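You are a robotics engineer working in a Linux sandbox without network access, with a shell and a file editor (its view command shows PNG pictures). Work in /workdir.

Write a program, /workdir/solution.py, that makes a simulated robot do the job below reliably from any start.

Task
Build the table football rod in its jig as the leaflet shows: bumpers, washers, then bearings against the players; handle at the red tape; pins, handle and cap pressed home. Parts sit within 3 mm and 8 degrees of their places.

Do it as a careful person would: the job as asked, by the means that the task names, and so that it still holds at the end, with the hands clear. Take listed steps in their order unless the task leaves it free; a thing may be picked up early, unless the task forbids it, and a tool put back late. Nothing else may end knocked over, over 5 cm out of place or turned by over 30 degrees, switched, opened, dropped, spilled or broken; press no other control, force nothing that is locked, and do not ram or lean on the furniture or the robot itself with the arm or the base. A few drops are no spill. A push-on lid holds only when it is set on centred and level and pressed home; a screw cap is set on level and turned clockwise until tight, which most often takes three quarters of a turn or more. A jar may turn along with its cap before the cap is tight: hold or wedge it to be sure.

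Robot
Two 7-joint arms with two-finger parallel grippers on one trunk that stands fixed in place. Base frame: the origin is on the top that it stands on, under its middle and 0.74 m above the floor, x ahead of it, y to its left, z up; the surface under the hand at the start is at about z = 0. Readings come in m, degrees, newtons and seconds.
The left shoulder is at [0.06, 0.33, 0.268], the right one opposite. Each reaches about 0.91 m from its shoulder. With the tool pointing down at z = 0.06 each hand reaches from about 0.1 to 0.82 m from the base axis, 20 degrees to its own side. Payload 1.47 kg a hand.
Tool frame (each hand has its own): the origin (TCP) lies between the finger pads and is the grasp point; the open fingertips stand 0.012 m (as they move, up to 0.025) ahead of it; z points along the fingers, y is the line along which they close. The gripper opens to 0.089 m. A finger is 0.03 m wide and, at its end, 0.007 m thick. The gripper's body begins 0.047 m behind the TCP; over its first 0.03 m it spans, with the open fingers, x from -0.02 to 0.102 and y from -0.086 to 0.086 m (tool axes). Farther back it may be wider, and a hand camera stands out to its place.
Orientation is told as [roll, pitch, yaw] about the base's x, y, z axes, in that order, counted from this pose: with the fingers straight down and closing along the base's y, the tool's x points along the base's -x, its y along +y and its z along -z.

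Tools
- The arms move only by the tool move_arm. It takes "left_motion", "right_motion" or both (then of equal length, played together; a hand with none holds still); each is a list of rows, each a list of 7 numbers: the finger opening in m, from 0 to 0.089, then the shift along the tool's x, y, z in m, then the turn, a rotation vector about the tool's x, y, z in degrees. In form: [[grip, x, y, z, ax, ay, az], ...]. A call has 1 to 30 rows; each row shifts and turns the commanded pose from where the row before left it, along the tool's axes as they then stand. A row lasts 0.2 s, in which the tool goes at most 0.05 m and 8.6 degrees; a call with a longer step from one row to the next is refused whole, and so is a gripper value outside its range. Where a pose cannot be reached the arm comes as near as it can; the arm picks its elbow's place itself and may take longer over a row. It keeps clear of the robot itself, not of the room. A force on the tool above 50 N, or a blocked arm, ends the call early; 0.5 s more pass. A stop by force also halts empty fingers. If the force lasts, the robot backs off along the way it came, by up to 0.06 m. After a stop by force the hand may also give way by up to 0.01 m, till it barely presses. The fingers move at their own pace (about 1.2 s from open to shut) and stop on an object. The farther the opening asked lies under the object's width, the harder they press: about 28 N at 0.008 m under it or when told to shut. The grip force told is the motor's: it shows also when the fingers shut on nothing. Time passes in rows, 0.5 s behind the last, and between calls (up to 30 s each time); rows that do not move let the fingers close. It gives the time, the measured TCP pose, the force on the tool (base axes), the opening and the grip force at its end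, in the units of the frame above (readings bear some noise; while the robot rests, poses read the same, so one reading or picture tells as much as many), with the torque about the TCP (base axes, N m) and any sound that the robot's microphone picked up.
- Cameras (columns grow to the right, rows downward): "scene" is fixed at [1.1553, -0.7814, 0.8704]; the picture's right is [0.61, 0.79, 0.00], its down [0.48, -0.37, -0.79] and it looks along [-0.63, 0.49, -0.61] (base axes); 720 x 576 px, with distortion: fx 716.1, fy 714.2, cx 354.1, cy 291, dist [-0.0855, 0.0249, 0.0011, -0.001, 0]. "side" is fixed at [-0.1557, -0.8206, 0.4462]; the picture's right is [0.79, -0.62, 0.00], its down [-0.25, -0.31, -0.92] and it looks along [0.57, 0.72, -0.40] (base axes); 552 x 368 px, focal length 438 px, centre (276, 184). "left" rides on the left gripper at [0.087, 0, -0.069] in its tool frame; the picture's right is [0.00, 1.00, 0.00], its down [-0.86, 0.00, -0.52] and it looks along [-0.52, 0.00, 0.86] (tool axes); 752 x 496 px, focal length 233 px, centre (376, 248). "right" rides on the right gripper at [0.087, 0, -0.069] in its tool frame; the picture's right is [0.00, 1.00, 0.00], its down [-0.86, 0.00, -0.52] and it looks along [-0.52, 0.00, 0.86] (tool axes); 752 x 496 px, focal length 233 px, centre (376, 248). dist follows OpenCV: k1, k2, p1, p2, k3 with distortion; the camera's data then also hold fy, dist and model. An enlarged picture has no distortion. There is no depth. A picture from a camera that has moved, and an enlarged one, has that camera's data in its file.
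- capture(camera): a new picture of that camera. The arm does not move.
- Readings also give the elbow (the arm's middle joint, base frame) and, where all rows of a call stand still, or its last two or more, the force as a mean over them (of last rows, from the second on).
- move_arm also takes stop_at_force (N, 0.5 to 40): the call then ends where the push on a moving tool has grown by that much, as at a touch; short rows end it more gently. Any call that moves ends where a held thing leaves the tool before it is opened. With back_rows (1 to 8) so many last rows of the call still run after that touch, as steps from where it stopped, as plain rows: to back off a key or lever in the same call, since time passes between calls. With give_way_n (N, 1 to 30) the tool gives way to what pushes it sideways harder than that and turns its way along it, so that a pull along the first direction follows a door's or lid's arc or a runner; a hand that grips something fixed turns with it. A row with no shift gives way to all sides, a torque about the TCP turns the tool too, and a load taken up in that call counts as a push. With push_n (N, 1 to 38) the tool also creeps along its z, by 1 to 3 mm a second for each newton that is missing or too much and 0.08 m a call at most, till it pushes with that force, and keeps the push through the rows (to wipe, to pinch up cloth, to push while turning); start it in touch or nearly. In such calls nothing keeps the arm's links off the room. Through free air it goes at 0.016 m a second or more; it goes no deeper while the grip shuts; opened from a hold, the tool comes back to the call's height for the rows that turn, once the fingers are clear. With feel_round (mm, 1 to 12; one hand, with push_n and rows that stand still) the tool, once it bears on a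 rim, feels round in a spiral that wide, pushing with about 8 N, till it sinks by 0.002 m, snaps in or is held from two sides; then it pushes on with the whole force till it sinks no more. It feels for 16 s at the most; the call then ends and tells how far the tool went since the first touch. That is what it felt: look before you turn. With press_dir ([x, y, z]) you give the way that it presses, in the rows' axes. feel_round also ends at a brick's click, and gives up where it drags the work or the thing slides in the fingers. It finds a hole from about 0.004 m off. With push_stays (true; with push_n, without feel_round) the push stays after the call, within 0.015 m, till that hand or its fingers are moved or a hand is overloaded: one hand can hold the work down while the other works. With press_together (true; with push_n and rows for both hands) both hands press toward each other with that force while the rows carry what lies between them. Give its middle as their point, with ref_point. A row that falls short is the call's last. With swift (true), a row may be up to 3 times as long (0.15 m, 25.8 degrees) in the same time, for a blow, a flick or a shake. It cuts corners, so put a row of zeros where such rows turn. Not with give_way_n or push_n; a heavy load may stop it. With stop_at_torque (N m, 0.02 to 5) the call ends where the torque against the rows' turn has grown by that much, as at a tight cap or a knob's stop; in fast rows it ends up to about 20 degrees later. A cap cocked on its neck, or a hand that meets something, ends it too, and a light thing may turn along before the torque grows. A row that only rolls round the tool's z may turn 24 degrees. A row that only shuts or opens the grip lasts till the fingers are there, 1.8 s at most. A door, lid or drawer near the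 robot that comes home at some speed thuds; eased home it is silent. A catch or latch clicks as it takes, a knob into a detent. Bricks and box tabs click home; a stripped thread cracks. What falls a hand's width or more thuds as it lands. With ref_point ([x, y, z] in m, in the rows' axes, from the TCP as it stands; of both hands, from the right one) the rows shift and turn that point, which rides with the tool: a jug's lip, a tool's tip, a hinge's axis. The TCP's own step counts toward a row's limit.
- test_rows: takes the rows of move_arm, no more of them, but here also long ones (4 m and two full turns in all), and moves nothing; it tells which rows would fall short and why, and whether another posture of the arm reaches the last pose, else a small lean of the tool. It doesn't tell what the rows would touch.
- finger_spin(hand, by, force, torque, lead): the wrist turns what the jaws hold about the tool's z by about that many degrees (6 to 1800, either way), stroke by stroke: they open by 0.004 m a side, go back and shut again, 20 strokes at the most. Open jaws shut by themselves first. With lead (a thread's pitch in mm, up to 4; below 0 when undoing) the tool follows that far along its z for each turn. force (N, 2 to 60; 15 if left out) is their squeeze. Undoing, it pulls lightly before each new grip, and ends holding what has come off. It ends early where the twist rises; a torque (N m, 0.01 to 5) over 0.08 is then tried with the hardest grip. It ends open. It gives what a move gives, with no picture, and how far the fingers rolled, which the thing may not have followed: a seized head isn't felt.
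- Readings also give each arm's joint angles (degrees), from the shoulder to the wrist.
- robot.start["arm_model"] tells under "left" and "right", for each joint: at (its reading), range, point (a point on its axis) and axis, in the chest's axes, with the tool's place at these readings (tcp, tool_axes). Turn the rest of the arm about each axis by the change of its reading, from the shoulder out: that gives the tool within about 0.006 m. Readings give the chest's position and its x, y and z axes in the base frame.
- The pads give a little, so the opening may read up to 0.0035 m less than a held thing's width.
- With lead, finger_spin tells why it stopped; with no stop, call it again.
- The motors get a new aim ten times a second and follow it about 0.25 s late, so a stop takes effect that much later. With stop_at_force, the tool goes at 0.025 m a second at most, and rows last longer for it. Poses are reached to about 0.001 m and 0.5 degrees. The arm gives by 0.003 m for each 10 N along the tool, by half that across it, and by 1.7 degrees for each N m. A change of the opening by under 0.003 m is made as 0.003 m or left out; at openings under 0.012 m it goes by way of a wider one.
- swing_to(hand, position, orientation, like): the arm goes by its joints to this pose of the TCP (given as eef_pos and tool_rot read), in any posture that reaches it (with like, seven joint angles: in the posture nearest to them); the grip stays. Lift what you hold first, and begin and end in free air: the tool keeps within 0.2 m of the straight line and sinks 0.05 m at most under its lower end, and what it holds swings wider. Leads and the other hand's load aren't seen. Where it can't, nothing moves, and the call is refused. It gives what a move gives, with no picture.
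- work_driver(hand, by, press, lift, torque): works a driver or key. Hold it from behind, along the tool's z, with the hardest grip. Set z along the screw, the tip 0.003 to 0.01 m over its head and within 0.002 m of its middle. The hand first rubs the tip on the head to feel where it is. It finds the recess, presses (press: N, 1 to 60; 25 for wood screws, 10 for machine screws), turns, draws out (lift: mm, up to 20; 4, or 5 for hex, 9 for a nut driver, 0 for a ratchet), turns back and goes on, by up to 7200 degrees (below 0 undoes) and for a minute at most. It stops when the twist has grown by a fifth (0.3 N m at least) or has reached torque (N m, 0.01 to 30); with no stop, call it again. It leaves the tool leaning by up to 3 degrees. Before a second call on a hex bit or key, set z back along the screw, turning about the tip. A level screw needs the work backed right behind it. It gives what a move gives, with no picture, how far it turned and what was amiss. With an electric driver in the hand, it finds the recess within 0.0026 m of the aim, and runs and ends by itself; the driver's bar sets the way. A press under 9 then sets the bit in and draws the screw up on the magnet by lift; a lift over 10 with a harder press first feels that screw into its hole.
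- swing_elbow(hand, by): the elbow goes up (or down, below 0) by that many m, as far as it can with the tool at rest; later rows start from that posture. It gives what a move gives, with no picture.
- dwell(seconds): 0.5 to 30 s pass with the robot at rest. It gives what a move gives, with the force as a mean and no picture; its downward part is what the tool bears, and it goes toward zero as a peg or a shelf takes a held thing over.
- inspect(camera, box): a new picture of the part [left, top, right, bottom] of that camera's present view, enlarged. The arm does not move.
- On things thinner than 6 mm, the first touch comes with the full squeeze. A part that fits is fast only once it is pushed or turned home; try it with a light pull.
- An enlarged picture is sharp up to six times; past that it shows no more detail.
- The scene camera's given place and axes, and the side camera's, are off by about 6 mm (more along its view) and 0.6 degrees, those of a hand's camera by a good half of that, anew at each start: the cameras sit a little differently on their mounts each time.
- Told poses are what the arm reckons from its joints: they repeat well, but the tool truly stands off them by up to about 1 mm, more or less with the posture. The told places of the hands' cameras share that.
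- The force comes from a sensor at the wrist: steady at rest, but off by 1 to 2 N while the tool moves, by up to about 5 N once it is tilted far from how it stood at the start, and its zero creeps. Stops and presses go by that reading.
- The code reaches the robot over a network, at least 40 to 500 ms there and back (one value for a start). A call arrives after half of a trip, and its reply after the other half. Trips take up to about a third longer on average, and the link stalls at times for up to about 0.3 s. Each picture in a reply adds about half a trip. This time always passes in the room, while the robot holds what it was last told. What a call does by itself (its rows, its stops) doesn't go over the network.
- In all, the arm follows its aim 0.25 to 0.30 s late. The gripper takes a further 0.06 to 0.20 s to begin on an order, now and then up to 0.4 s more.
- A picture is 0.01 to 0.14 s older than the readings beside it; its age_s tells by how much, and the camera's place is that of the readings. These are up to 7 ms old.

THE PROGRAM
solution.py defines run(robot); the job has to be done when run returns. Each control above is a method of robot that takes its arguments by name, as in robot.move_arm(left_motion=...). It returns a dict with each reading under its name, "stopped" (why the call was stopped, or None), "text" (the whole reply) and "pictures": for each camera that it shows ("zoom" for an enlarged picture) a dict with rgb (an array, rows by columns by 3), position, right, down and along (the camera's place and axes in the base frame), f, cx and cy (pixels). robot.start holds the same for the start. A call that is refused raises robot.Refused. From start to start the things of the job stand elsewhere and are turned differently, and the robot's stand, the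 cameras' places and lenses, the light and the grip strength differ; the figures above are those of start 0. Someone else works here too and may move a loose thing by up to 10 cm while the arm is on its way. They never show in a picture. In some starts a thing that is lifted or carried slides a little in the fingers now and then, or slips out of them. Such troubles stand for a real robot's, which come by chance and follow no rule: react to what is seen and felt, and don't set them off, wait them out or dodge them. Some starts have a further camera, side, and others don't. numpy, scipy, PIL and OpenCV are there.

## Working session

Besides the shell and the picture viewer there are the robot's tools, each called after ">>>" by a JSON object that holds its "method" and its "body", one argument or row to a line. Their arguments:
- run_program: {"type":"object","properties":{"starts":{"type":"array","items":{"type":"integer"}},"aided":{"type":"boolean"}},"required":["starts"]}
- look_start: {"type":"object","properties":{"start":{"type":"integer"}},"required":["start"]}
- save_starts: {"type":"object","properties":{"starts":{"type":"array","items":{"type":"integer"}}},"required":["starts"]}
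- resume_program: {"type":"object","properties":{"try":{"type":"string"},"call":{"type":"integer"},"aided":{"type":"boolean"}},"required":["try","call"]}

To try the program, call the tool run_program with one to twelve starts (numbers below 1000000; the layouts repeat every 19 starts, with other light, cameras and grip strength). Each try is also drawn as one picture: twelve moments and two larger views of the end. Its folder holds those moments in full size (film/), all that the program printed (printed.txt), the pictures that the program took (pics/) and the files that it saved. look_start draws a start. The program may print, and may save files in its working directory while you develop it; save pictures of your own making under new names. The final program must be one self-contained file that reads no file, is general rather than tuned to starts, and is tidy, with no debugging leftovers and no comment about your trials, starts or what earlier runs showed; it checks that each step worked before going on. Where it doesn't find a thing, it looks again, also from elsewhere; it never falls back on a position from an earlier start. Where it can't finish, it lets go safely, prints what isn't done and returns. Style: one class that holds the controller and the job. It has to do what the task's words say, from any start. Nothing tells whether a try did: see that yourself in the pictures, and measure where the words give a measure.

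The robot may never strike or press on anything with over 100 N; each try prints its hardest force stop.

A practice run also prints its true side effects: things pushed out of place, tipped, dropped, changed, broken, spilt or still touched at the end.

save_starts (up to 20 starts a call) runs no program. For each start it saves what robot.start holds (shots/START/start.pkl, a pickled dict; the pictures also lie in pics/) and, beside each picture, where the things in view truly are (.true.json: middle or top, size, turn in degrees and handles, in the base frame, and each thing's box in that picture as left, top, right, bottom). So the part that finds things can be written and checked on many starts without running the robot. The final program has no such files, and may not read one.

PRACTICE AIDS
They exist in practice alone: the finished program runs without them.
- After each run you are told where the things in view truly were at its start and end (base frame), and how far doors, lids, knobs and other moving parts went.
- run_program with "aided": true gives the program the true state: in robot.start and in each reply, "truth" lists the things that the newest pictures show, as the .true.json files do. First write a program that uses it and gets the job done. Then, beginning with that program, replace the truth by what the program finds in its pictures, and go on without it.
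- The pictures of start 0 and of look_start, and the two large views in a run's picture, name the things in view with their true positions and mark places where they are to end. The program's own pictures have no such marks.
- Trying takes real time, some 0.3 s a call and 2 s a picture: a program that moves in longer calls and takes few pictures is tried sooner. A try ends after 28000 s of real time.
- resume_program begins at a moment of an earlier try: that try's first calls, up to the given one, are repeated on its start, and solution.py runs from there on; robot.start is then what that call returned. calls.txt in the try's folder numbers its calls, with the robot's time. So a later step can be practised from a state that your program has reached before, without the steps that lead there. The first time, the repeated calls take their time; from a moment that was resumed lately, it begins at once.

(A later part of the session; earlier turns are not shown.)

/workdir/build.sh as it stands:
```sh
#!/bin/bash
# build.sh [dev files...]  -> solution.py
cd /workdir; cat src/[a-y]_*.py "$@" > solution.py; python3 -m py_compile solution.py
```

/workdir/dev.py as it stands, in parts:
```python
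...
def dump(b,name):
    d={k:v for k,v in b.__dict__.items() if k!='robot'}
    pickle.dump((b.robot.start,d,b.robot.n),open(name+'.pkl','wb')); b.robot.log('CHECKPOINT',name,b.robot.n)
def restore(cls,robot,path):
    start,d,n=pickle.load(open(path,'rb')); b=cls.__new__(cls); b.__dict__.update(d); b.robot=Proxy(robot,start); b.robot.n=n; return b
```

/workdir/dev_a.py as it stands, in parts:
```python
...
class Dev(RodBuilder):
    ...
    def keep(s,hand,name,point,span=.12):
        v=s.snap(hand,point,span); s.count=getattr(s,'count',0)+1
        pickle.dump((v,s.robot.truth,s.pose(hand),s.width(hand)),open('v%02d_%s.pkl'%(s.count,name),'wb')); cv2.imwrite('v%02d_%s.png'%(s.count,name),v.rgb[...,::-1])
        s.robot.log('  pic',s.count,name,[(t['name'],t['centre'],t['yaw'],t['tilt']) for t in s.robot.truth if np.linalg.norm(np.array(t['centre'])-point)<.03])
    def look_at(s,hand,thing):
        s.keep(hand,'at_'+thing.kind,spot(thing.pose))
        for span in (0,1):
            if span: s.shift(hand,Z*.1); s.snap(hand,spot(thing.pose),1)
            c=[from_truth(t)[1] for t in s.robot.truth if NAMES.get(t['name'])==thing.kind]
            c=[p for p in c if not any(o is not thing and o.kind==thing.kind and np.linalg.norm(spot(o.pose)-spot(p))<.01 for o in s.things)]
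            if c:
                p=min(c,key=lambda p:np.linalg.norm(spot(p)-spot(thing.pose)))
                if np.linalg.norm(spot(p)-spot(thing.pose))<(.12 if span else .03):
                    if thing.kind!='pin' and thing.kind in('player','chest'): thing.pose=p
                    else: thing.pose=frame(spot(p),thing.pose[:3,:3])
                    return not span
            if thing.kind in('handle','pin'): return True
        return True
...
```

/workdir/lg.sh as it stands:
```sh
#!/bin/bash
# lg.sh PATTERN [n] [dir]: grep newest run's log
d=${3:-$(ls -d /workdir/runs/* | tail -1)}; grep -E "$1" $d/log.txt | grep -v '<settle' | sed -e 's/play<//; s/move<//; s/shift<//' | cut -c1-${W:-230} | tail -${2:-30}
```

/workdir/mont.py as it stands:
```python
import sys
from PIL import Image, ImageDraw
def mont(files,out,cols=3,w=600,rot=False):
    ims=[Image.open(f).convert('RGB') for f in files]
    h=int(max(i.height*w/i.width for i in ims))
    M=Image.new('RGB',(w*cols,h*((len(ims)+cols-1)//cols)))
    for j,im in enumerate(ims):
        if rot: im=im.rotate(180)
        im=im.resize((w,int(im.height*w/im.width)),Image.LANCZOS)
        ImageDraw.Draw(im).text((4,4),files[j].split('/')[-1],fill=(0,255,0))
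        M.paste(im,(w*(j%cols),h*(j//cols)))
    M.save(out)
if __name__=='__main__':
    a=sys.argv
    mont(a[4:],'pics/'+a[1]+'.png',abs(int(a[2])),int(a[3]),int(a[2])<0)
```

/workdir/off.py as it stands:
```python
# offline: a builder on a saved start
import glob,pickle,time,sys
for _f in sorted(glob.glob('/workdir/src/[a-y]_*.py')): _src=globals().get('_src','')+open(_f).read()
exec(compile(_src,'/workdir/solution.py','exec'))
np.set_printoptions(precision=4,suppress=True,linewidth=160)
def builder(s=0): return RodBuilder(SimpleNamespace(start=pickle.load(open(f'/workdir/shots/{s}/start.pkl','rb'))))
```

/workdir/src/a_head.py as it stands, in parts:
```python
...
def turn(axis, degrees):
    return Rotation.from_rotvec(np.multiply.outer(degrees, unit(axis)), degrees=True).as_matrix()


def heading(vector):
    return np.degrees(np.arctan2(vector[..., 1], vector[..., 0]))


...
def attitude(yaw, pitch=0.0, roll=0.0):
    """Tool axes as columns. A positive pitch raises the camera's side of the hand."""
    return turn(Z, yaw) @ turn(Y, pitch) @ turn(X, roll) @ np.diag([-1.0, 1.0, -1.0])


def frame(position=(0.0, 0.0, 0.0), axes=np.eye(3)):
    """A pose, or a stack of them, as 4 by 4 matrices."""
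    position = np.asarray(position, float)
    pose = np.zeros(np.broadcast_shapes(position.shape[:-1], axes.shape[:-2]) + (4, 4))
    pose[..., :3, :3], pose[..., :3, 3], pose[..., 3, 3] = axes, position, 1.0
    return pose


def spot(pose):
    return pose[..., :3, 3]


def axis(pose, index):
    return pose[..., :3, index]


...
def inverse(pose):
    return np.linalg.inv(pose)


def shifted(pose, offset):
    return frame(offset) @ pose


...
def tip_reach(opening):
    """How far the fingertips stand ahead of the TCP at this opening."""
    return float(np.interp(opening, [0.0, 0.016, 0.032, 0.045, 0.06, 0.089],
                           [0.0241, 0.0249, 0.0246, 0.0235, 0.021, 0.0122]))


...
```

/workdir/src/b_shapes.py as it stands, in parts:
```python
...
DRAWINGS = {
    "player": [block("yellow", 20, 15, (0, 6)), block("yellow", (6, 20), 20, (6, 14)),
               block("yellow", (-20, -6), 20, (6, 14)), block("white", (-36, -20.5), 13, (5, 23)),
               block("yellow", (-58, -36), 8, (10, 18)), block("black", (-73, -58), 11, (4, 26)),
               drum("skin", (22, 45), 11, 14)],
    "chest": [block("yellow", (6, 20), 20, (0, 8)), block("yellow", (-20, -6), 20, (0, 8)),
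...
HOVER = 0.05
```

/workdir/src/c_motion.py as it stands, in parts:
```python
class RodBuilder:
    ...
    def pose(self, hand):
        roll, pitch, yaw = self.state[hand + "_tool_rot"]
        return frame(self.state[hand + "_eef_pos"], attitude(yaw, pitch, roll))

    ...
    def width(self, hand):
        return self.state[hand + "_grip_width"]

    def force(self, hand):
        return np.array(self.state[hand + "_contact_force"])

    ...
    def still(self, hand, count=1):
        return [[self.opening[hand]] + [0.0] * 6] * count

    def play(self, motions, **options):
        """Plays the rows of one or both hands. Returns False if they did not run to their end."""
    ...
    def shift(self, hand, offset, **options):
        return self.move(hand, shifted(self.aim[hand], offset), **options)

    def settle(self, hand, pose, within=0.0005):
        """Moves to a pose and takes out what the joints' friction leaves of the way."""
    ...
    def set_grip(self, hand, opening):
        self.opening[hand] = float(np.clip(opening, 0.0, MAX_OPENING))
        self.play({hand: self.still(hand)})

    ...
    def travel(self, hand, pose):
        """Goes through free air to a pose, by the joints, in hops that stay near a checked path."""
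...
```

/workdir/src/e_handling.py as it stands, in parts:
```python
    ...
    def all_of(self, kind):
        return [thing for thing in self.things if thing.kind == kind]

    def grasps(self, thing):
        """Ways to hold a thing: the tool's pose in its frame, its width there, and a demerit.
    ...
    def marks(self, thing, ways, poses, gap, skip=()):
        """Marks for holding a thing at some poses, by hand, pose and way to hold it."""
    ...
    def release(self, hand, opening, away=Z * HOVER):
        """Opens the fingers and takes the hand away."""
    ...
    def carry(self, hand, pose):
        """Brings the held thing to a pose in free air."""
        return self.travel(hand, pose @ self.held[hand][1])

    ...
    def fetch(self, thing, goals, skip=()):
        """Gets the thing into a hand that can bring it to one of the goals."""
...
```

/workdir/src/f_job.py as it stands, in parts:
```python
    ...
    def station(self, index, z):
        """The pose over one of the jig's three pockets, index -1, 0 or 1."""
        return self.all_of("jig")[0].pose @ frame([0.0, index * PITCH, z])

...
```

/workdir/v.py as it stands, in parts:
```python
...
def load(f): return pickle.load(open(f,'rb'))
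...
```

```bash
cd /workdir && sed -i 's/0\.044/0.046/g' src/f_job.py && cat >> src/f_job.py <<'E'

    def fit_pin(self, pin, index):
        hole = spot(self.station(index, 0.060))
        upright = turn(Z, np.arange(0.0, 360.0, 15.0)) @ turn(Y, 90.0)
        hand, goal = self.fetch(pin, frame(hole + Z * 0.022, upright))
        self.carry(hand, shifted(goal, Z * 0.04))
        self.settle(hand, shifted(goal, Z * 0.014) @ self.held[hand][1])
        self.keep(hand, "pin_over", hole + Z * 0.01, 0.07)
        self.shift(hand, -Z * 0.018, step=0.001, rest=1, stop_at_force=4.0)
        left = spot(self.pose(hand) @ inverse(self.held[hand][1]))[2] - spot(goal)[2]
        print("pin left", left)
        self.keep(hand, "pin_touch", hole + Z * 0.01, 0.07)
        if left > 0.002:
            down = (-Z @ self.aim[hand][:3, :3]).tolist()
            self.play({hand: self.still(hand, 2)}, push_n=4.0, feel_round=3.0, press_dir=down)
            print("pin left", spot(self.pose(hand) @ inverse(self.held[hand][1]))[2] - spot(goal)[2])
            self.keep(hand, "pin_felt", hole + Z * 0.01, 0.07)
        self.release(hand, 0.026, -axis(self.aim[hand], 2) * 0.05)
        self.keep(hand, "pin_free", hole + Z * 0.01, 0.07)
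        self.shift(hand, Z * 0.05)
        self.set_grip(hand, 0.0)
        tool = frame(hole + Z * (tip_reach(0.0) + 0.04), attitude(180.0))
        self.travel(hand, tool)
        self.settle(hand, tool)
        self.shift(hand, -Z * 0.036, step=0.002, stop_at_force=30.0)
        print("pressed to", spot(self.pose(hand))[2] - tip_reach(0.0))
        self.shift(hand, Z * 0.05, rest=1)
        self.keep(hand, "pin_home", hole + Z * 0.01, 0.07)
E
cat > dev_r.py <<'E'
def run(robot):
    b=restore(Dev,robot,'/workdir/runs/015_start0/chests.pkl')
    for i,p in zip((-1,0),b.all_of('pin')): b.fit_pin(p,i)
    dump(b,'pins')
E
./build.sh dev.py dev_a.py dev_r.py
```

```text
(no output)
```

>>> {"method": "resume_program", "body": {
  "try": "015_start0",
  "call": 233,
  "aided": true
}}

```text
start 0: the program crashed; ended at 516 s after 129 calls; force stops 0; side effects: none; picture: runs/016_start0/film.png
truly, at the start (base frame, m): football player middle [0.297, 0.191, 0.013], turned -80.0 degrees; player chest middle [0.409, -0.06, 0.007], turned 160.0 degrees; football player middle [0.39, 0.269, 0.013], turned -92.0 degrees; player chest middle [0.125, 0.084, 0.007], turned 155.0 degrees; football player middle [0.366, 0.362, 0.013], turned -84.0 degrees; player chest middle [0.454, -0.184, 0.007], turned 79.0 degrees; player rod middle [0.188, -0.07, 0.022], turned 90.0 degrees; rod bumper middle [0.405, -0.27, 0.019], turned 90.0 degrees; rod bumper middle [0.473, -0.27, 0.019], turned 90.0 degrees; rod washer middle [0.405, -0.318, 0.021], turned 90.0 degrees; rod washer middle [0.473, -0.318, 0.021], turned 90.0 degrees; rod bearing middle [0.405, -0.366, 0.025], turned -126.0 degrees; rod bearing middle [0.473, -0.366, 0.025], turned -126.0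 degrees; end cap middle [0.473, -0.439, 0.017], turned -90.0 degrees; push pin middle [0.572, -0.318, 0.004], turned 173.0 degrees; push pin middle [0.611, -0.364, 0.004], turned 61.0 degrees
truly, at the end (base frame, m): football player middle [0.295, -0.241, 0.043], turned -90.0 degrees; player chest middle [0.31, -0.07, 0.053], turned -90.0 degrees; football player middle [0.295, -0.07, 0.043], turned -90.0 degrees; player chest middle [0.309, 0.099, 0.056], turned -90.0 degrees; football player middle [0.295, 0.1, 0.043], turned -90.0 degrees; player chest middle [0.309, -0.241, 0.053], turned -90.0 degrees; player rod middle [0.309, -0.07, 0.046], turned 0.0 degrees; rod bumper middle [0.405, -0.27, 0.019], turned 90.0 degrees; rod bumper middle [0.473, -0.27, 0.019], turned 90.0 degrees; rod washer middle [0.405, -0.318, 0.021], turned 90.0 degrees; rod washer middle [0.473, -0.318, 0.021], turned 90.0 degrees; rod bearing middle [0.405, -0.366, 0.025], turned -126.0 degrees; rod bearing middle [0.473, -0.366, 0.025], turned -126.0 degrees; end cap middle [0.473, -0.439, 0.017], turned -90.0 degrees; push pin middle [0.649, -0.326, 0.005], turned 86.0 degrees; push pin middle [0.611, -0.364, 0.004], turned 61.0 degrees
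pin right False 0.35
pin right False 0.35
pin right False 0.36
pin right False 0.58
pin right False 0.68
pin right False 0.77
pin right False 0.94
pin right False 0.94
Traceback (most recent call last):
  File "solution.py", line 762, in run
    for i,p in zip((-1,0),b.all_of('pin')): b.fit_pin(p,i)
                                            ~~~~~~~~~^^^^^
  File "solution.py", line 663, in fit_pin
    hand, goal = self.fetch(pin, frame(hole + Z * 0.022, upright))
                 ~~~~~~~~~~^^^^^^^^^^^^^^^^^^^^^^^^^^^^^^^^^^^^^^^
  File "solution.py", line 590, in fetch
    raise RuntimeError(f"could not take the {thing.kind}")
RuntimeError: could not take the pin
```

```bash
cd /workdir && d=$(ls -d runs/* | tail -1); ./lg.sh 'CHECK|pic.*pin|STOP|force|set_grip' 32; python3 mont.py m0 4 480 $d/v*pin*.png
```

```text
291 422s pick<fetch {'stop_at_force': 6.0} R p[551.9, -317.6, 29.9] r[-0.1, -14.9, 18.1] F[0.4, 0.5, 0.0] w16.8/0   
293 424s set_grip<pick<fetch<fit_pin  R p[551.8, -317.6, 29.9] r[-0.1, -14.9, 18.1] F[0.4, 0.5, -0.1] w4.1/0   
296 429s pick<fetch<fit_pin {'stop_at_force': 4.0} R p[550.9, -317.7, 30.8] r[-0.1, -14.9, 18.1] F[0.4, 0.4, 0.4] w4.1/0   
297 431s set_grip<release<pick<fetch  R p[550.9, -317.6, 30.7] r[-0.1, -14.9, 18.1] F[0.5, 0.4, 0.4] w17.3/0   
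300 435s set_grip<pick<fetch<fit_pin  R p[551.4, -317.5, 80.8] r[-0.1, -14.9, 18.1] F[0.5, 0.4, 0.4] w36.0/0   
301 436s swing<travel<pick<fetch<fit_pin  R p[551.4, -317.5, 80.9] r[-0.1, -14.9, 18.1] F[0.4, 0.4, 0.4] w36.0/0 q[4, 11, -2, 136, 14, 20, 151]  
  pic 24 at_pin []
304 440s pick<fetch {'stop_at_force': 6.0} R p[550.7, -318.1, 30.5] r[-0.1, -14.9, 18.1] F[0.5, 0.5, 0.2] w36.0/0   
306 443s set_grip<pick<fetch<fit_pin  R p[550.8, -318.0, 30.6] r[-0.1, -14.9, 18.1] F[0.5, 0.6, 0.1] w4.1/0   
309 448s pick<fetch<fit_pin {'stop_at_force': 4.0} R p[550.4, -317.8, 31.4] r[-0.1, -14.8, 18.1] F[0.4, 0.5, 0.1] w4.1/0   
310 449s set_grip<release<pick<fetch  R p[550.5, -317.8, 31.5] r[-0.1, -14.9, 18.1] F[0.4, 0.5, 0.1] w36.0/0   
313 454s set_grip<pick<fetch<fit_pin  R p[550.4, -317.4, 81.6] r[-0.1, -14.9, 18.1] F[0.2, 0.4, 0.2] w36.0/0   
314 455s swing<travel<pick<fetch<fit_pin  R p[550.4, -317.4, 81.6] r[-0.1, -14.9, 18.1] F[0.3, 0.4, 0.1] w36.0/0 q[6, 10, -4, 136, 15, 20, 150]  
  pic 25 at_pin []
317 458s pick<fetch {'stop_at_force': 6.0} R p[550.1, -317.9, 31.4] r[-0.1, -14.8, 18.1] F[0.2, 0.6, 0.2] w36.0/0   
320 462s set_grip<pick<fetch<fit_pin  R p[550.1, -317.8, 31.3] r[-0.1, -14.9, 18.1] F[0.2, 0.7, 0.1] w4.3/0   
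323 467s pick<fetch<fit_pin {'stop_at_force': 4.0} R p[550.0, -317.6, 32.9] r[-0.1, -14.9, 18.1] F[0.2, 0.1, 0.3] w4.3/0   
324 468s set_grip<release<pick<fetch  R p[549.5, -317.7, 32.4] r[-0.1, -14.9, 18.1] F[0.2, 0.4, 0.4] w36.5/0   
327 473s set_grip<pick<fetch<fit_pin  R p[549.9, -317.9, 82.4] r[-0.1, -14.9, 18.1] F[0.6, 0.6, 0.3] w36.5/0   
328 474s swing<travel<pick<fetch<fit_pin  R p[550.6, -317.1, 83.2] r[-0.1, -14.8, 18.1] F[0.1, 0.6, -0.2] w36.5/0 q[5, 10, -3, 136, 14, 20, 151]  
  pic 26 at_pin []
331 478s pick<fetch {'stop_at_force': 6.0} R p[550.4, -317.2, 33.2] r[-0.1, -14.8, 18.1] F[0.6, 0.4, 0.0] w36.5/0   
339 486s set_grip<pick<fetch<fit_pin  R p[550.9, -317.6, 32.9] r[-0.1, -14.9, 18.1] F[0.3, 0.4, 0.4] w4.8/0   
342 490s pick<fetch<fit_pin {'stop_at_force': 4.0} R p[550.7, -317.8, 34.5] r[0.0, -14.8, 18.1] F[0.6, 0.6, 0.4] w4.8/0   
343 492s set_grip<release<pick<fetch  R p[550.9, -317.8, 34.5] r[-0.1, -14.9, 18.1] F[0.7, 0.6, 0.3] w35.5/0   
346 496s set_grip<pick<fetch<fit_pin  R p[549.7, -317.7, 84.0] r[-0.1, -14.9, 18.1] F[0.3, 0.3, -0.1] w35.5/0   
347 497s swing<travel<pick<fetch<fit_pin  R p[550.6, -317.2, 83.9] r[-0.1, -14.9, 18.1] F[0.4, 0.5, 0.0] w35.5/0 q[3, 10, -2, 136, 13, 20, 151]  
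  pic 27 at_pin []
350 501s pick<fetch {'stop_at_force': 6.0} R p[549.3, -317.2, 34.1] r[-0.1, -14.9, 18.1] F[0.0, 0.4, 0.2] w35.5/0   
356 507s set_grip<pick<fetch<fit_pin  R p[549.7, -317.2, 34.1] r[-0.1, -14.9, 18.1] F[0.3, 0.6, 0.1] w3.6/0   
359 512s pick<fetch<fit_pin {'stop_at_force': 4.0} R p[549.8, -317.1, 35.5] r[-0.1, -14.9, 18.1] F[0.0, 0.6, 0.1] w3.6/0   
360 514s set_grip<release<pick<fetch  R p[549.9, -317.0, 35.5] r[-0.1, -14.9, 18.1] F[0.2, 0.6, 0.3] w35.5/0   
```

```bash
cd /workdir && python3 - <<'E'
s=open('/workdir/dev_a.py').read()
s=s.replace("if thing.kind!='pin' and thing.kind in('player','chest')","if thing.kind in('player','chest','pin')").replace("in('handle','pin'): return True","in('handle',): return True")
open('/workdir/dev_a.py','w').write(s)
E
cat >> off.py <<'E'
def ckpt(path,cls=None):
    start,d,n=pickle.load(open(path,'rb')); cls=cls or RodBuilder; b=cls.__new__(cls); b.__dict__.update(d); b.robot=SimpleNamespace(start=start); return b
E
python3 - <<'E'
exec(open('/workdir/off.py').read())
b=ckpt('/workdir/runs/015_start0/chests.pkl')
for pin in b.all_of('pin'):
    ways=[w for w in b.grasps(pin) if w.exact]
    print(b.marks(pin,ways,[pin.pose],.008)[1].round(2))
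hole=spot(b.station(-1,.06))
goals=frame(hole+Z*.022,turn(Z,np.arange(0,360,30.))@turn(Y,90.))
print(b.marks(pin,ways,goals,.004)[1].round(2))
print([(round(heading(axis(w.pose,0))),round(axis(w.pose,0)[2],2)) for w in ways])
E
```

```text
[[-2.66 -0.03 -1.48 -2.94 -2.67 -2.8 ]]
[[-5.8  -3.95 -5.98  1.    0.95  0.95]]
[[ -0.22  -0.22  -0.2   -8.53  -5.75 -10.53]
 [ -0.43  -0.44  -0.43  -4.47  -1.77  -6.48]
 [  0.22  -0.59   0.24  -3.2   -1.77  -5.08]
 [  0.45  -1.68   0.53  -4.83  -1.77  -7.92]
 [  0.37  -0.85   0.57  -3.79  -1.77  -5.64]
 [ -0.07  -0.56   0.49  -3.2   -1.77  -5.08]
 [ -9.3   -9.3   -9.3   -9.3   -9.3   -5.08]
 [ -9.3   -9.3   -9.3   -9.3   -9.3   -8.55]
 [ -0.21  -0.45  -0.3   -3.2   -1.77  -5.08]
 [  0.29  -0.1    0.55  -3.67  -1.77  -7.92]
 [  0.45  -0.59   0.57  -3.2   -1.77  -5.29]
 [  0.33   0.27   0.36  -3.2   -1.77  -5.94]]
[(-180, np.float64(-0.28)), (-180, np.float64(-0.14)), (-180, np.float64(-0.39)), (0, np.float64(-0.0)), (0, np.float64(0.14)), (0, np.float64(-0.12))]
```

```bash
cd /workdir && python3 - <<'E'
s=open('/workdir/src/f_job.py').read()
s=s.replace("""frame(hole + Z * 0.022, upright))
""","""frame(hole + Z * 0.028, upright))
        goal = shifted(goal, -Z * 0.006)
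""")
open('/workdir/src/f_job.py','w').write(s)
E
./build.sh dev.py dev_a.py dev_r.py
```

```text
(no output)
```

>>> {"method": "resume_program", "body": {
  "try": "015_start0",
  "call": 233,
  "aided": true
}}

```text
start 0: the program crashed; ended at 676 s after 220 calls; force stops 0; side effects: none; picture: runs/017_start0/film.png
truly, at the start (base frame, m): football player middle [0.297, 0.191, 0.013], turned -80.0 degrees; player chest middle [0.409, -0.06, 0.007], turned 160.0 degrees; football player middle [0.39, 0.269, 0.013], turned -92.0 degrees; player chest middle [0.125, 0.084, 0.007], turned 155.0 degrees; football player middle [0.366, 0.362, 0.013], turned -84.0 degrees; player chest middle [0.454, -0.184, 0.007], turned 79.0 degrees; player rod middle [0.188, -0.07, 0.022], turned 90.0 degrees; rod bumper middle [0.405, -0.27, 0.019], turned 90.0 degrees; rod bumper middle [0.473, -0.27, 0.019], turned 90.0 degrees; rod washer middle [0.405, -0.318, 0.021], turned 90.0 degrees; rod washer middle [0.473, -0.318, 0.021], turned 90.0 degrees; rod bearing middle [0.405, -0.366, 0.025], turned -126.0 degrees; rod bearing middle [0.473, -0.366, 0.025], turned -126.0 degrees; end cap middle [0.473, -0.439, 0.017], turned -90.0 degrees; push pin middle [0.572, -0.318, 0.004], turned 173.0 degrees; push pin middle [0.611, -0.364, 0.004], turned 61.0 degrees
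truly, at the end (base frame, m): football player middle [0.295, -0.241, 0.043], turned -90.0 degrees; player chest middle [0.31, -0.07, 0.053], turned -90.0 degrees; football player middle [0.295, -0.07, 0.043], turned -90.0 degrees; player chest middle [0.309, 0.099, 0.053], turned -90.0 degrees; football player middle [0.295, 0.1, 0.043], turned -90.0 degrees; player chest middle [0.31, -0.242, 0.053], turned -90.0 degrees; player rod middle [0.309, -0.071, 0.046], turned 0.0 degrees; rod bumper middle [0.405, -0.27, 0.019], turned 90.0 degrees; rod bumper middle [0.473, -0.27, 0.019], turned 90.0 degrees; rod washer middle [0.405, -0.318, 0.021], turned 90.0 degrees; rod washer middle [0.473, -0.318, 0.021], turned 90.0 degrees; rod bearing middle [0.405, -0.366, 0.025], turned -126.0 degrees; rod bearing middle [0.473, -0.366, 0.025], turned -126.0 degrees; end cap middle [0.473, -0.439, 0.017], turned -90.0 degrees; push pin middle [0.316, -0.252, 0.064], turned -105.0 degrees; push pin middle [0.606, -0.361, 0.004], turned 61.0 degrees
pin right False 0.35
pin right False 0.36
pin right False 1.3
pin left True 1.2
pin left True 1.2
pin left 0.0029414008125759894
pin left 0.0024321677330017555
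pressed to 0.0719
pin right False 1.3
pin right False 1.3
pin right False 1.3
pin right False 1.3
pin right False 1.3
pin right False 1.3
pin right False 1.3
pin right False 1.3
Traceback (most recent call last):
  File "solution.py", line 763, in run
    for i,p in zip((-1,0),b.all_of('pin')): b.fit_pin(p,i)
                                            ~~~~~~~~~^^^^^
  File "solution.py", line 663, in fit_pin
    hand, goal = self.fetch(pin, frame(hole + Z * 0.028, upright))
                 ~~~~~~~~~~^^^^^^^^^^^^^^^^^^^^^^^^^^^^^^^^^^^^^^^
  File "solution.py", line 590, in fetch
    raise RuntimeError(f"could not take the {thing.kind}")
RuntimeError: could not take the pin
```

```bash
cd /workdir && d=$(ls -d runs/* | tail -1); W=180 ./lg.sh 'CHECK|pic.*pin_|STOP|fit_pin .*force' 22; python3 mont.py m0 4 480 $d/v*pin*.png
```

```text
250 371s pick<fetch<fit_pin {'stop_at_force': 4.0} R p[551.7, -318.5, 28.5] r[-0.1, -14.9, 18.0] F[0.4, 0.5, 0.1] w3.6/0   
281 412s lower<fetch {'stop_at_force': 2.0} R p[142.1, 3.5, 26.8] r[0.0, -8.1, -120.3] F[0.0, 0.3, 0.3] w8.4/22  STOP stopped in row 8 (right hand): the force on the tool changed b
  pic 27 pin_over [('player chest', [0.309, -0.241, 0.053], -90.0, 0), ('push pin', [0.319, -0.252, 0.078], 179.0, 93)]
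309 453s fit_pin {'stop_at_force': 4.0} L p[328.3, -230.0, 91.2] r[0.2, 73.9, 30.0] F[0.4, 0.8, 2.1] w8.4/21  STOP stopped in row 14 (left hand): the force on the tool changed by a
  pic 28 pin_touch [('player chest', [0.309, -0.241, 0.053], -90.0, 0), ('push pin', [0.319, -0.252, 0.067], 179.0, 92)]
  pic 29 pin_felt [('player chest', [0.309, -0.241, 0.053], -90.0, 0), ('push pin', [0.315, -0.251, 0.066], -144.0, 90)]
  pic 30 pin_free [('player chest', [0.31, -0.239, 0.053], -90.0, 0), ('push pin', [0.316, -0.25, 0.064], -112.0, 79)]
322 488s fit_pin {'stop_at_force': 30.0} L p[310.3, -242.0, 96.0] r[0.2, 0.0, 179.7] F[-2.3, 3.4, 11.5] w0.0/22   
  pic 31 pin_home [('player chest', [0.31, -0.242, 0.053], -90.0, 0), ('push pin', [0.316, -0.252, 0.064], -105.0, 79)]
346 525s pick<fetch<fit_pin {'stop_at_force': 4.0} R p[616.1, -354.3, 28.4] r[0.0, -7.8, 61.0] F[0.3, 0.5, 0.2] w4.3/25   
361 546s pick<fetch<fit_pin {'stop_at_force': 4.0} R p[615.2, -354.4, 31.5] r[0.0, -8.1, 61.0] F[0.3, 0.5, 0.6] w4.8/0  STOP stopped in row 10 (right hand): the force on the tool c
374 566s pick<fetch<fit_pin {'stop_at_force': 4.0} R p[613.5, -352.3, 26.1] r[0.1, -8.0, 60.9] F[-0.1, 0.5, 1.5] w4.3/26   
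387 585s pick<fetch<fit_pin {'stop_at_force': 4.0} R p[612.5, -352.5, 27.2] r[0.0, -8.0, 61.0] F[0.7, 0.5, 0.3] w4.3/26   
400 604s pick<fetch<fit_pin {'stop_at_force': 4.0} R p[612.6, -352.2, 26.1] r[0.1, -8.0, 61.0] F[0.1, 0.7, 0.8] w4.3/26   
413 624s pick<fetch<fit_pin {'stop_at_force': 4.0} R p[611.9, -352.5, 27.3] r[0.1, -8.0, 61.0] F[0.2, 0.7, 0.5] w4.3/26   
431 647s pick<fetch<fit_pin {'stop_at_force': 4.0} R p[612.2, -352.0, 26.6] r[0.0, -8.0, 61.0] F[0.1, 0.6, -0.1] w4.3/26   
450 672s pick<fetch<fit_pin {'stop_at_force': 4.0} R p[612.2, -351.5, 27.1] r[0.1, -8.0, 61.0] F[0.2, 0.6, 0.4] w4.3/26   
```

View /workdir/pics/m0.png

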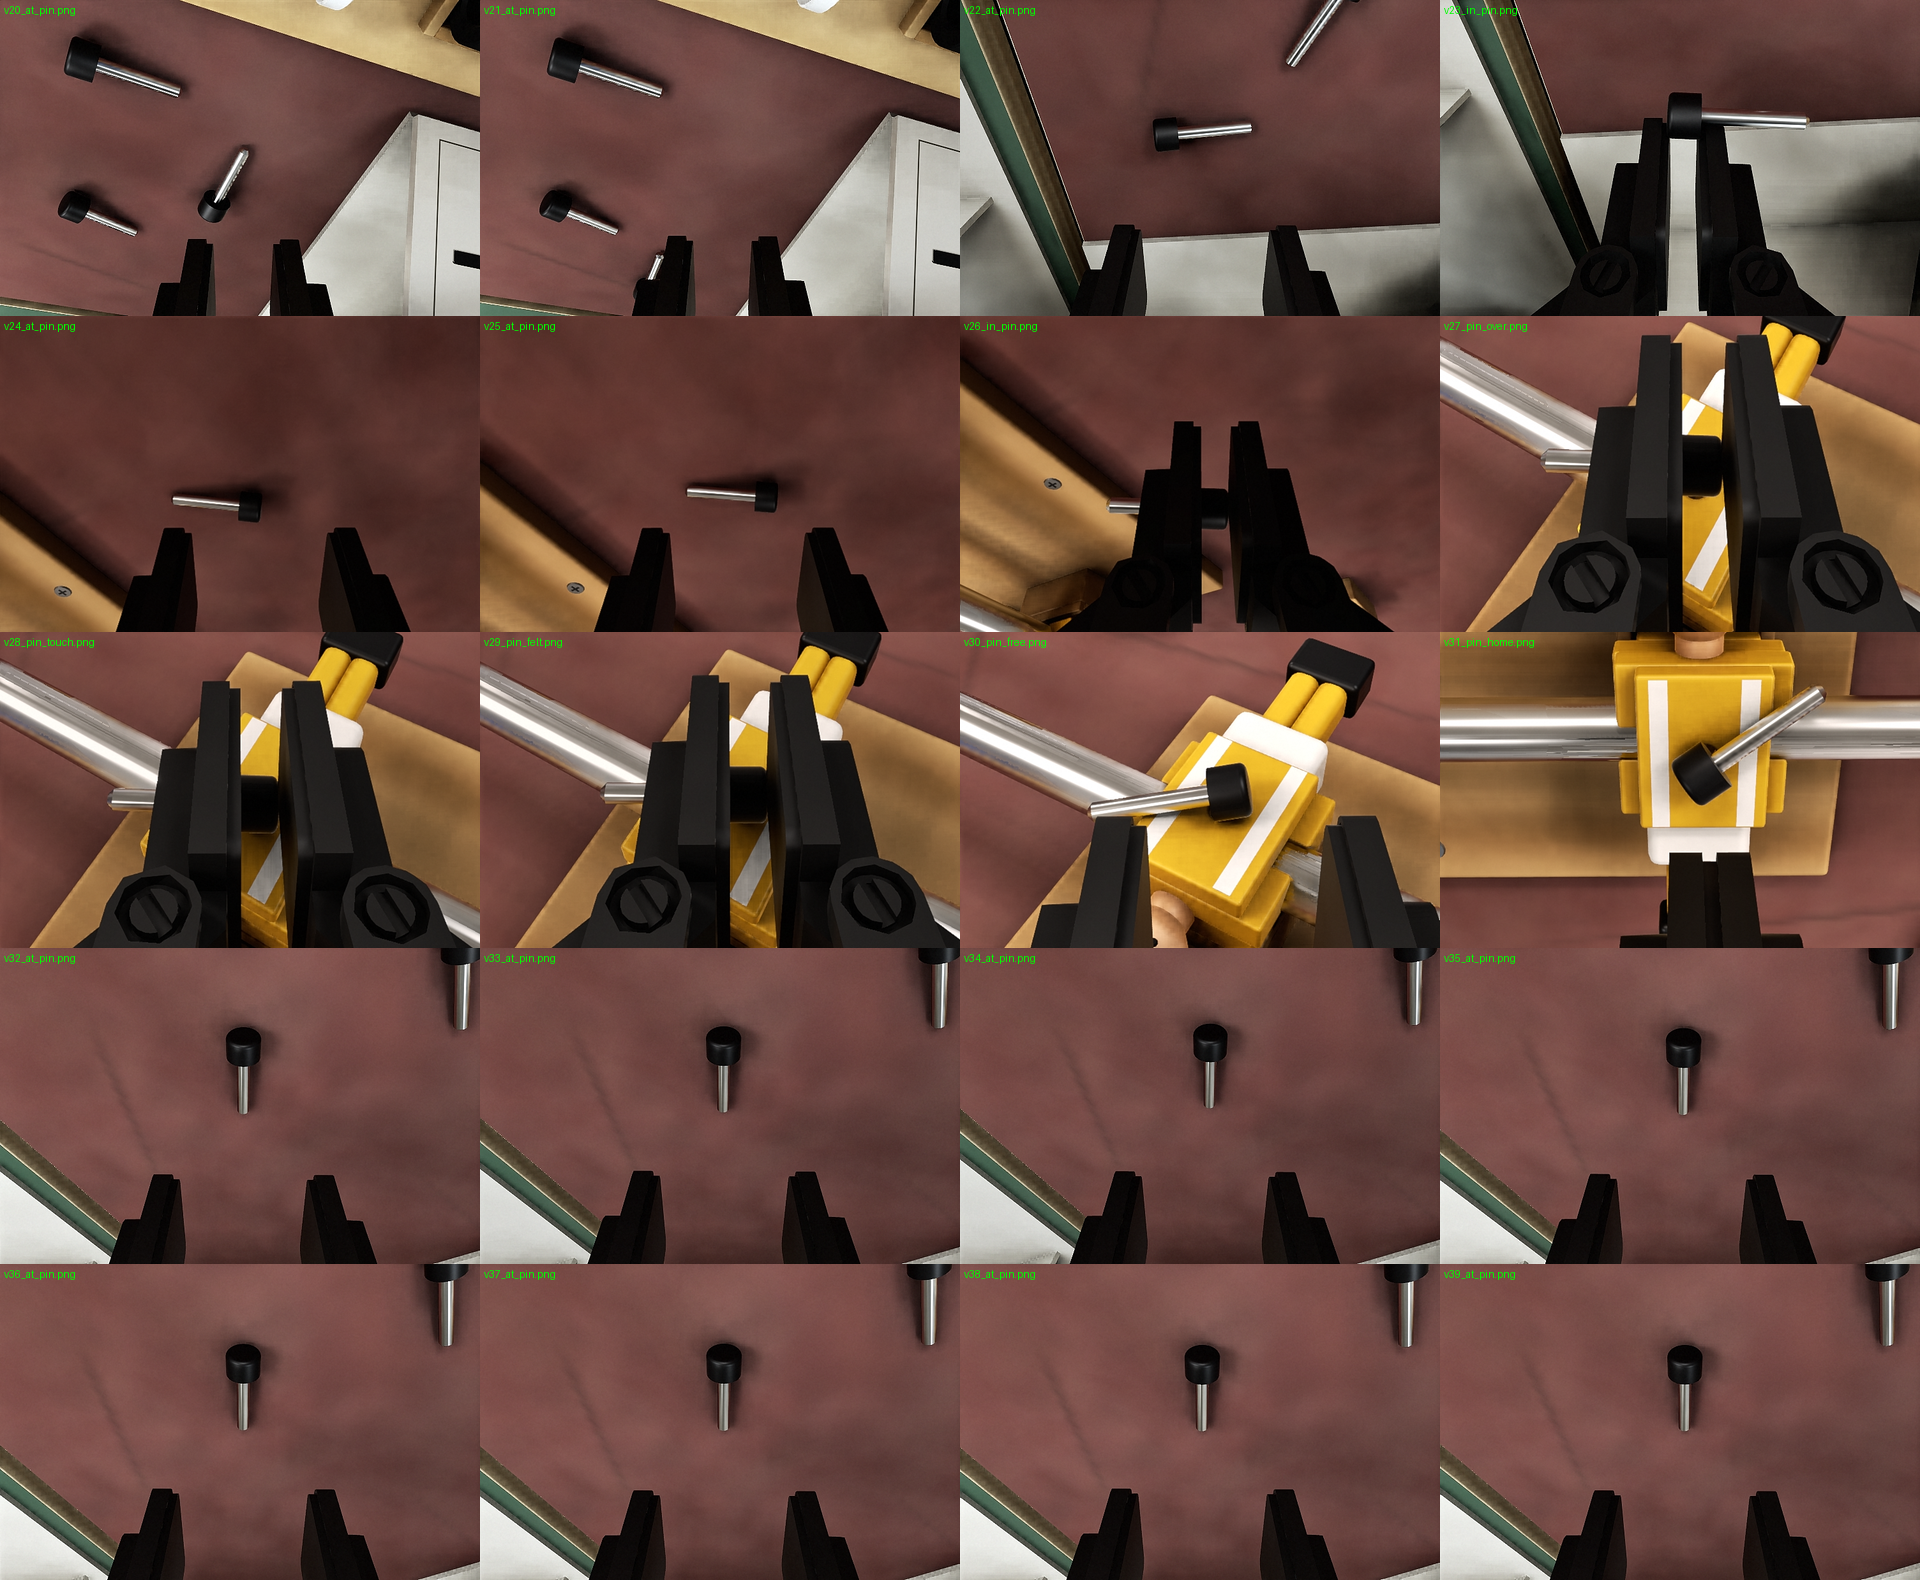

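```bash
cd /workdir && cat >> src/f_job.py <<'E'

    def fit_ring(self, ring, end, seat):
        rod = self.all_of("rod")[0]
        half = max(span[1, 0] for _, _, span in DRAWINGS[ring.kind])
        inward = -axis(rod.pose, 0) * end
        facing = turn(Z, 90.0 + 90.0 * end) @ turn(X, np.array([0.0, -20.0, 20.0]))
        hand, goal = self.fetch(ring, rod.pose @ frame(X * end * (0.440 + half + 0.004), facing), [rod])
        self.carry(hand, shifted(goal, Z * HOVER))
        self.settle(hand, goal @ self.held[hand][1])
        self.keep(hand, "ring_at", spot(goal), 0.09)
        gone = lambda: (spot(self.pose(hand) @ inverse(self.held[hand][1])) - spot(goal)) @ inward
        self.shift(hand, inward * 0.016, step=0.001, stop_at_force=4.0)
        print(ring.kind, "in", gone())
        if gone() < 0.008:
            self.play({hand: self.still(hand, 2)}, push_n=4.0, feel_round=3.0, press_dir=(inward @ self.aim[hand][:3, :3]).tolist())
            print("felt", gone())
        self.keep(hand, "ring_on", spot(goal), 0.09)
        way = 0.440 + 0.004 - seat
        while gone() < way - 0.002:
            ok = self.shift(hand, inward * min(0.05, way + 0.002 - gone()), step=0.005, rest=1, stop_at_force=30.0 if ring.kind in ("cap", "handle") else 12.0)
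            print(round(gone(), 4), self.force(hand), end="; ")
            if not ok:
                break
        print()
        self.keep(hand, "ring_end", spot(self.pose(hand) @ inverse(self.held[hand][1])), 0.09)
        self.release(hand, self.width(hand) + 0.014)
        self.keep(hand, "ring_free", spot(ring.pose), 0.12)
E
cat > dev_r.py <<'E'
def run(robot):
    b=restore(Dev,robot,'/workdir/runs/015_start0/chests.pkl')
    b.fit_ring(b.all_of('bumper')[0],-1,.190)
    b.fit_ring(b.all_of('washer')[0],-1,.212)
    b.fit_ring(b.all_of('bearing')[0],-1,.217)
    dump(b,'right')
    b.fit_ring(b.all_of('bumper')[1],1,.190)
    b.fit_ring(b.all_of('washer')[1],1,.212)
    b.fit_ring(b.all_of('bearing')[1],1,.217)
    dump(b,'rings')
E
./build.sh dev.py dev_a.py dev_r.py
```

```text
(no output)
```

>>> {"method": "resume_program", "body": {
  "try": "015_start0",
  "call": 233,
  "aided": true
}}

```text
start 0: the program ran to its end; ended at 685 s after 224 calls; force stops 0; side effects: none; picture: runs/018_start0/film.png
truly, at the start (base frame, m): football player middle [0.297, 0.191, 0.013], turned -80.0 degrees; player chest middle [0.409, -0.06, 0.007], turned 160.0 degrees; football player middle [0.39, 0.269, 0.013], turned -92.0 degrees; player chest middle [0.125, 0.084, 0.007], turned 155.0 degrees; football player middle [0.366, 0.362, 0.013], turned -84.0 degrees; player chest middle [0.454, -0.184, 0.007], turned 79.0 degrees; player rod middle [0.188, -0.07, 0.022], turned 90.0 degrees; rod bumper middle [0.405, -0.27, 0.019], turned 90.0 degrees; rod bumper middle [0.473, -0.27, 0.019], turned 90.0 degrees; rod washer middle [0.405, -0.318, 0.021], turned 90.0 degrees; rod washer middle [0.473, -0.318, 0.021], turned 90.0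 degrees; rod bearing middle [0.405, -0.366, 0.025], turned -126.0 degrees; rod bearing middle [0.473, -0.366, 0.025], turned -126.0 degrees; end cap middle [0.473, -0.439, 0.017], turned -90.0 degrees; push pin middle [0.572, -0.318, 0.004], turned 173.0 degrees; push pin middle [0.611, -0.364, 0.004], turned 61.0 degrees
truly, at the end (base frame, m): football player middle [0.297, -0.24, 0.043], turned -90.0 degrees; player chest middle [0.311, -0.066, 0.053], turned -90.0 degrees; football player middle [0.297, -0.071, 0.043], turned -90.0 degrees; player chest middle [0.31, 0.099, 0.053], turned -91.0 degrees; football player middle [0.296, 0.1, 0.043], turned -90.0 degrees; player chest middle [0.311, -0.25, 0.053], turned -91.0 degrees; player rod middle [0.31, -0.021, 0.045], turned -180.0 degrees; rod bumper middle [0.311, -0.327, 0.045], turned -180.0 degrees; rod bumper middle [0.503, 0.14, 0.013], turned -180.0 degrees; rod washer middle [0.311, -0.341, 0.045], turned -180.0 degrees; rod washer middle [0.31, 0.138, 0.055], turned 90.0 degrees; rod bearing middle [0.311, -0.357, 0.045], turned -180.0 degrees; rod bearing middle [0.311, 0.19, 0.072], turned -180.0 degrees; end cap middle [0.473, -0.439, 0.017], turned -90.0 degrees; push pin middle [0.572, -0.318, 0.004], turned 173.0 degrees; push pin middle [0.611, -0.364, 0.004], turned 61.0 degrees
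bumper right True 0.92
bumper in 0.01539999999999997
0.0658 [0.3 0.6 0.9]; 0.1156 [0.2 0.5 0. ]; 0.1651 [0.2 0.5 0.2]; 0.2153 [ 0.4  0.7 -0.4]; 0.2504 [ 0.9 -2.1  0.6]; 
washer right True 1.11
washer in 0.014769282630897163
0.0649 [-0.1 -3.4  2.8]; 0.1157 [-0.1 -0.6  4.3]; 0.1648 [-0.2 -0.9  3.8]; 0.2145 [-0.2  0.4  0.2]; 0.2332 [ 0.  -5.1  1. ]; 
bearing right True 1.2
bearing in 0.01629999999999998
0.0651 [ 0.2 -0.1  0. ]; 0.1157 [0.1 0.4 0.2]; 0.1646 [0.6 0.4 0.4]; 0.2149 [0.4 0.5 0.4]; 0.2281 [ 0.2  0.6 -0.1]; 
bumper right False 1.01
bumper left True 1.18
bumper in 0.01500369165785026
0.0648 [-0.6  0.9  0.3]; 0.1145 [-0.6  0.6 -0.2]; 0.1639 [-0.3  0.4  0.2]; 0.2139 [-0.5  0.5 -0.1]; 0.2516 [-0.4  2.2  0.3]; 
washer right True 0.61
washer in 0.01547047981140609
0.0632 [0.4 3.5 5.4]; 0.1103 [-0.6  5.2 10.1]; 0.1626 [-0.2  3.8  6.5]; 0.2081 [-0.3  6.3 12.7]; 0.2331 [-0.4  7.9 14.9]; 
bearing right True 0.97
bearing in 0.014797478465646774
0.0634 [0.6 4.7 6.5]; 0.1095 [ 0.2  6.6 11.6]; 0.1555 [-0.2  9.9 17.2]; 0.2007 [ 0.1 -1.7  8.8];
```

```bash
cd /workdir && d=$(ls -d runs/* | tail -1); W=170 ./lg.sh 'CHECK|set_grip<pick.*/[12]' 22; ls $d/*.png | wc -l
```

```text
270 401s set_grip<pick<fetch<fit_ring  R p[405.3, -318.3, 38.6] r[-0.1, 0.2, -90.0] F[0.3, 0.4, 0.2] w28.8/28   
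303 450s set_grip<pick<fetch<fit_ring  R p[404.8, -366.2, 39.9] r[0.0, -0.1, 90.1] F[0.5, 0.4, 0.4] w38.4/22   
CHECKPOINT right 328
401 596s set_grip<pick<fetch<fit_ring  R p[473.3, -313.4, 38.0] r[-0.1, -15.0, -90.0] F[0.1, 0.6, 0.5] w28.8/27   
434 649s set_grip<pick<fetch<fit_ring  R p[473.2, -361.8, 39.7] r[0.2, -15.0, -90.2] F[0.2, 0.7, 0.7] w38.4/24   
CHECKPOINT rings 457
39
```

```bash
cd /workdir && d=$(ls -d runs/* | tail -1); W=200 ./lg.sh 'pic.*ring_|set_grip<pick.*w2[2-6]' 40 | sed "s/'//g; s/rod //g; s/player //g" | cut -c1-170| head -24; python3 mont.py m0 4 480 $d/v2[0-9]*.png $d/v3[0-9]*.png
```

```text
244 360s set_grip<pick<fetch<fit_ring  R p[405.0, -270.1, 37.6] r[0.0, 0.1, -89.9] F[0.5, 0.6, 0.1] w24.7/4   
  pic 22 ring_at [(bumper, [0.31, -0.526, 0.044], 0.0, 90)]
  pic 23 ring_on [(bumper, [0.31, -0.51, 0.044], 62.0, 92)]
  pic 24 ring_end [(bumper, [0.31, -0.276, 0.045], 55.0, 91)]
  pic 25 ring_free [(bumper, [0.309, -0.276, 0.045], 0.0, 90)]
  pic 28 ring_at [(washer, [0.31, -0.517, 0.044], -4.0, 90)]
  pic 29 ring_on [(washer, [0.311, -0.502, 0.044], -15.0, 90)]
  pic 30 ring_end [(bumper, [0.31, -0.27, 0.045], -125.0, 90), (washer, [0.31, -0.284, 0.045], -14.0, 90)]
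  pic 31 ring_free [(bumper, [0.31, -0.27, 0.045], -112.0, 90), (washer, [0.31, -0.284, 0.045], -27.0, 90)]
  pic 34 ring_at [(bearing, [0.311, -0.528, 0.044], -1.0, 90)]
  pic 35 ring_on [(bearing, [0.31, -0.512, 0.044], 0.0, 90)]
  pic 36 ring_end [(bumper, [0.309, -0.27, 0.045], -6.0, 90), (washer, [0.309, -0.284, 0.045], -48.0, 90), (bearing, [0.309, -0.3, 0.045], 0.0, 90)]
  pic 37 ring_free [(bumper, [0.31, -0.27, 0.045], -44.0, 90), (washer, [0.31, -0.284, 0.045], -53.0, 90), (bearing, [0.31, -0.3, 0.045], -13.0, 90)]
337 499s set_grip<pick<fetch<fit_ring  R p[473.4, -270.6, 37.1] r[-0.1, 0.2, -90.0] F[0.1, 0.3, 0.2] w24.7/4   
364 538s set_grip<pick<fetch<fit_ring  L p[138.0, 0.7, 31.9] r[0.1, -0.1, 179.9] F[-0.8, 0.1, -0.2] w24.7/4   
  pic 42 ring_at [(bumper, [0.311, 0.385, 0.044], -176.0, 91)]
  pic 43 ring_on [(bumper, [0.311, 0.37, 0.045], -174.0, 92)]
  pic 44 ring_end [(bumper, [0.319, 0.139, 0.064], 179.0, 90)]
  pic 45 ring_free []
  pic 48 ring_at [(washer, [0.308, 0.378, 0.044], 176.0, 90)]
  pic 49 ring_on [(washer, [0.308, 0.362, 0.044], 167.0, 90)]
  pic 50 ring_end [(washer, [0.309, 0.143, 0.055], 90.0, 2)]
  pic 51 ring_free [(washer, [0.31, 0.143, 0.055], 90.0, 2)]
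  pic 54 ring_at [(bearing, [0.309, 0.389, 0.045], 84.0, 90)]
```

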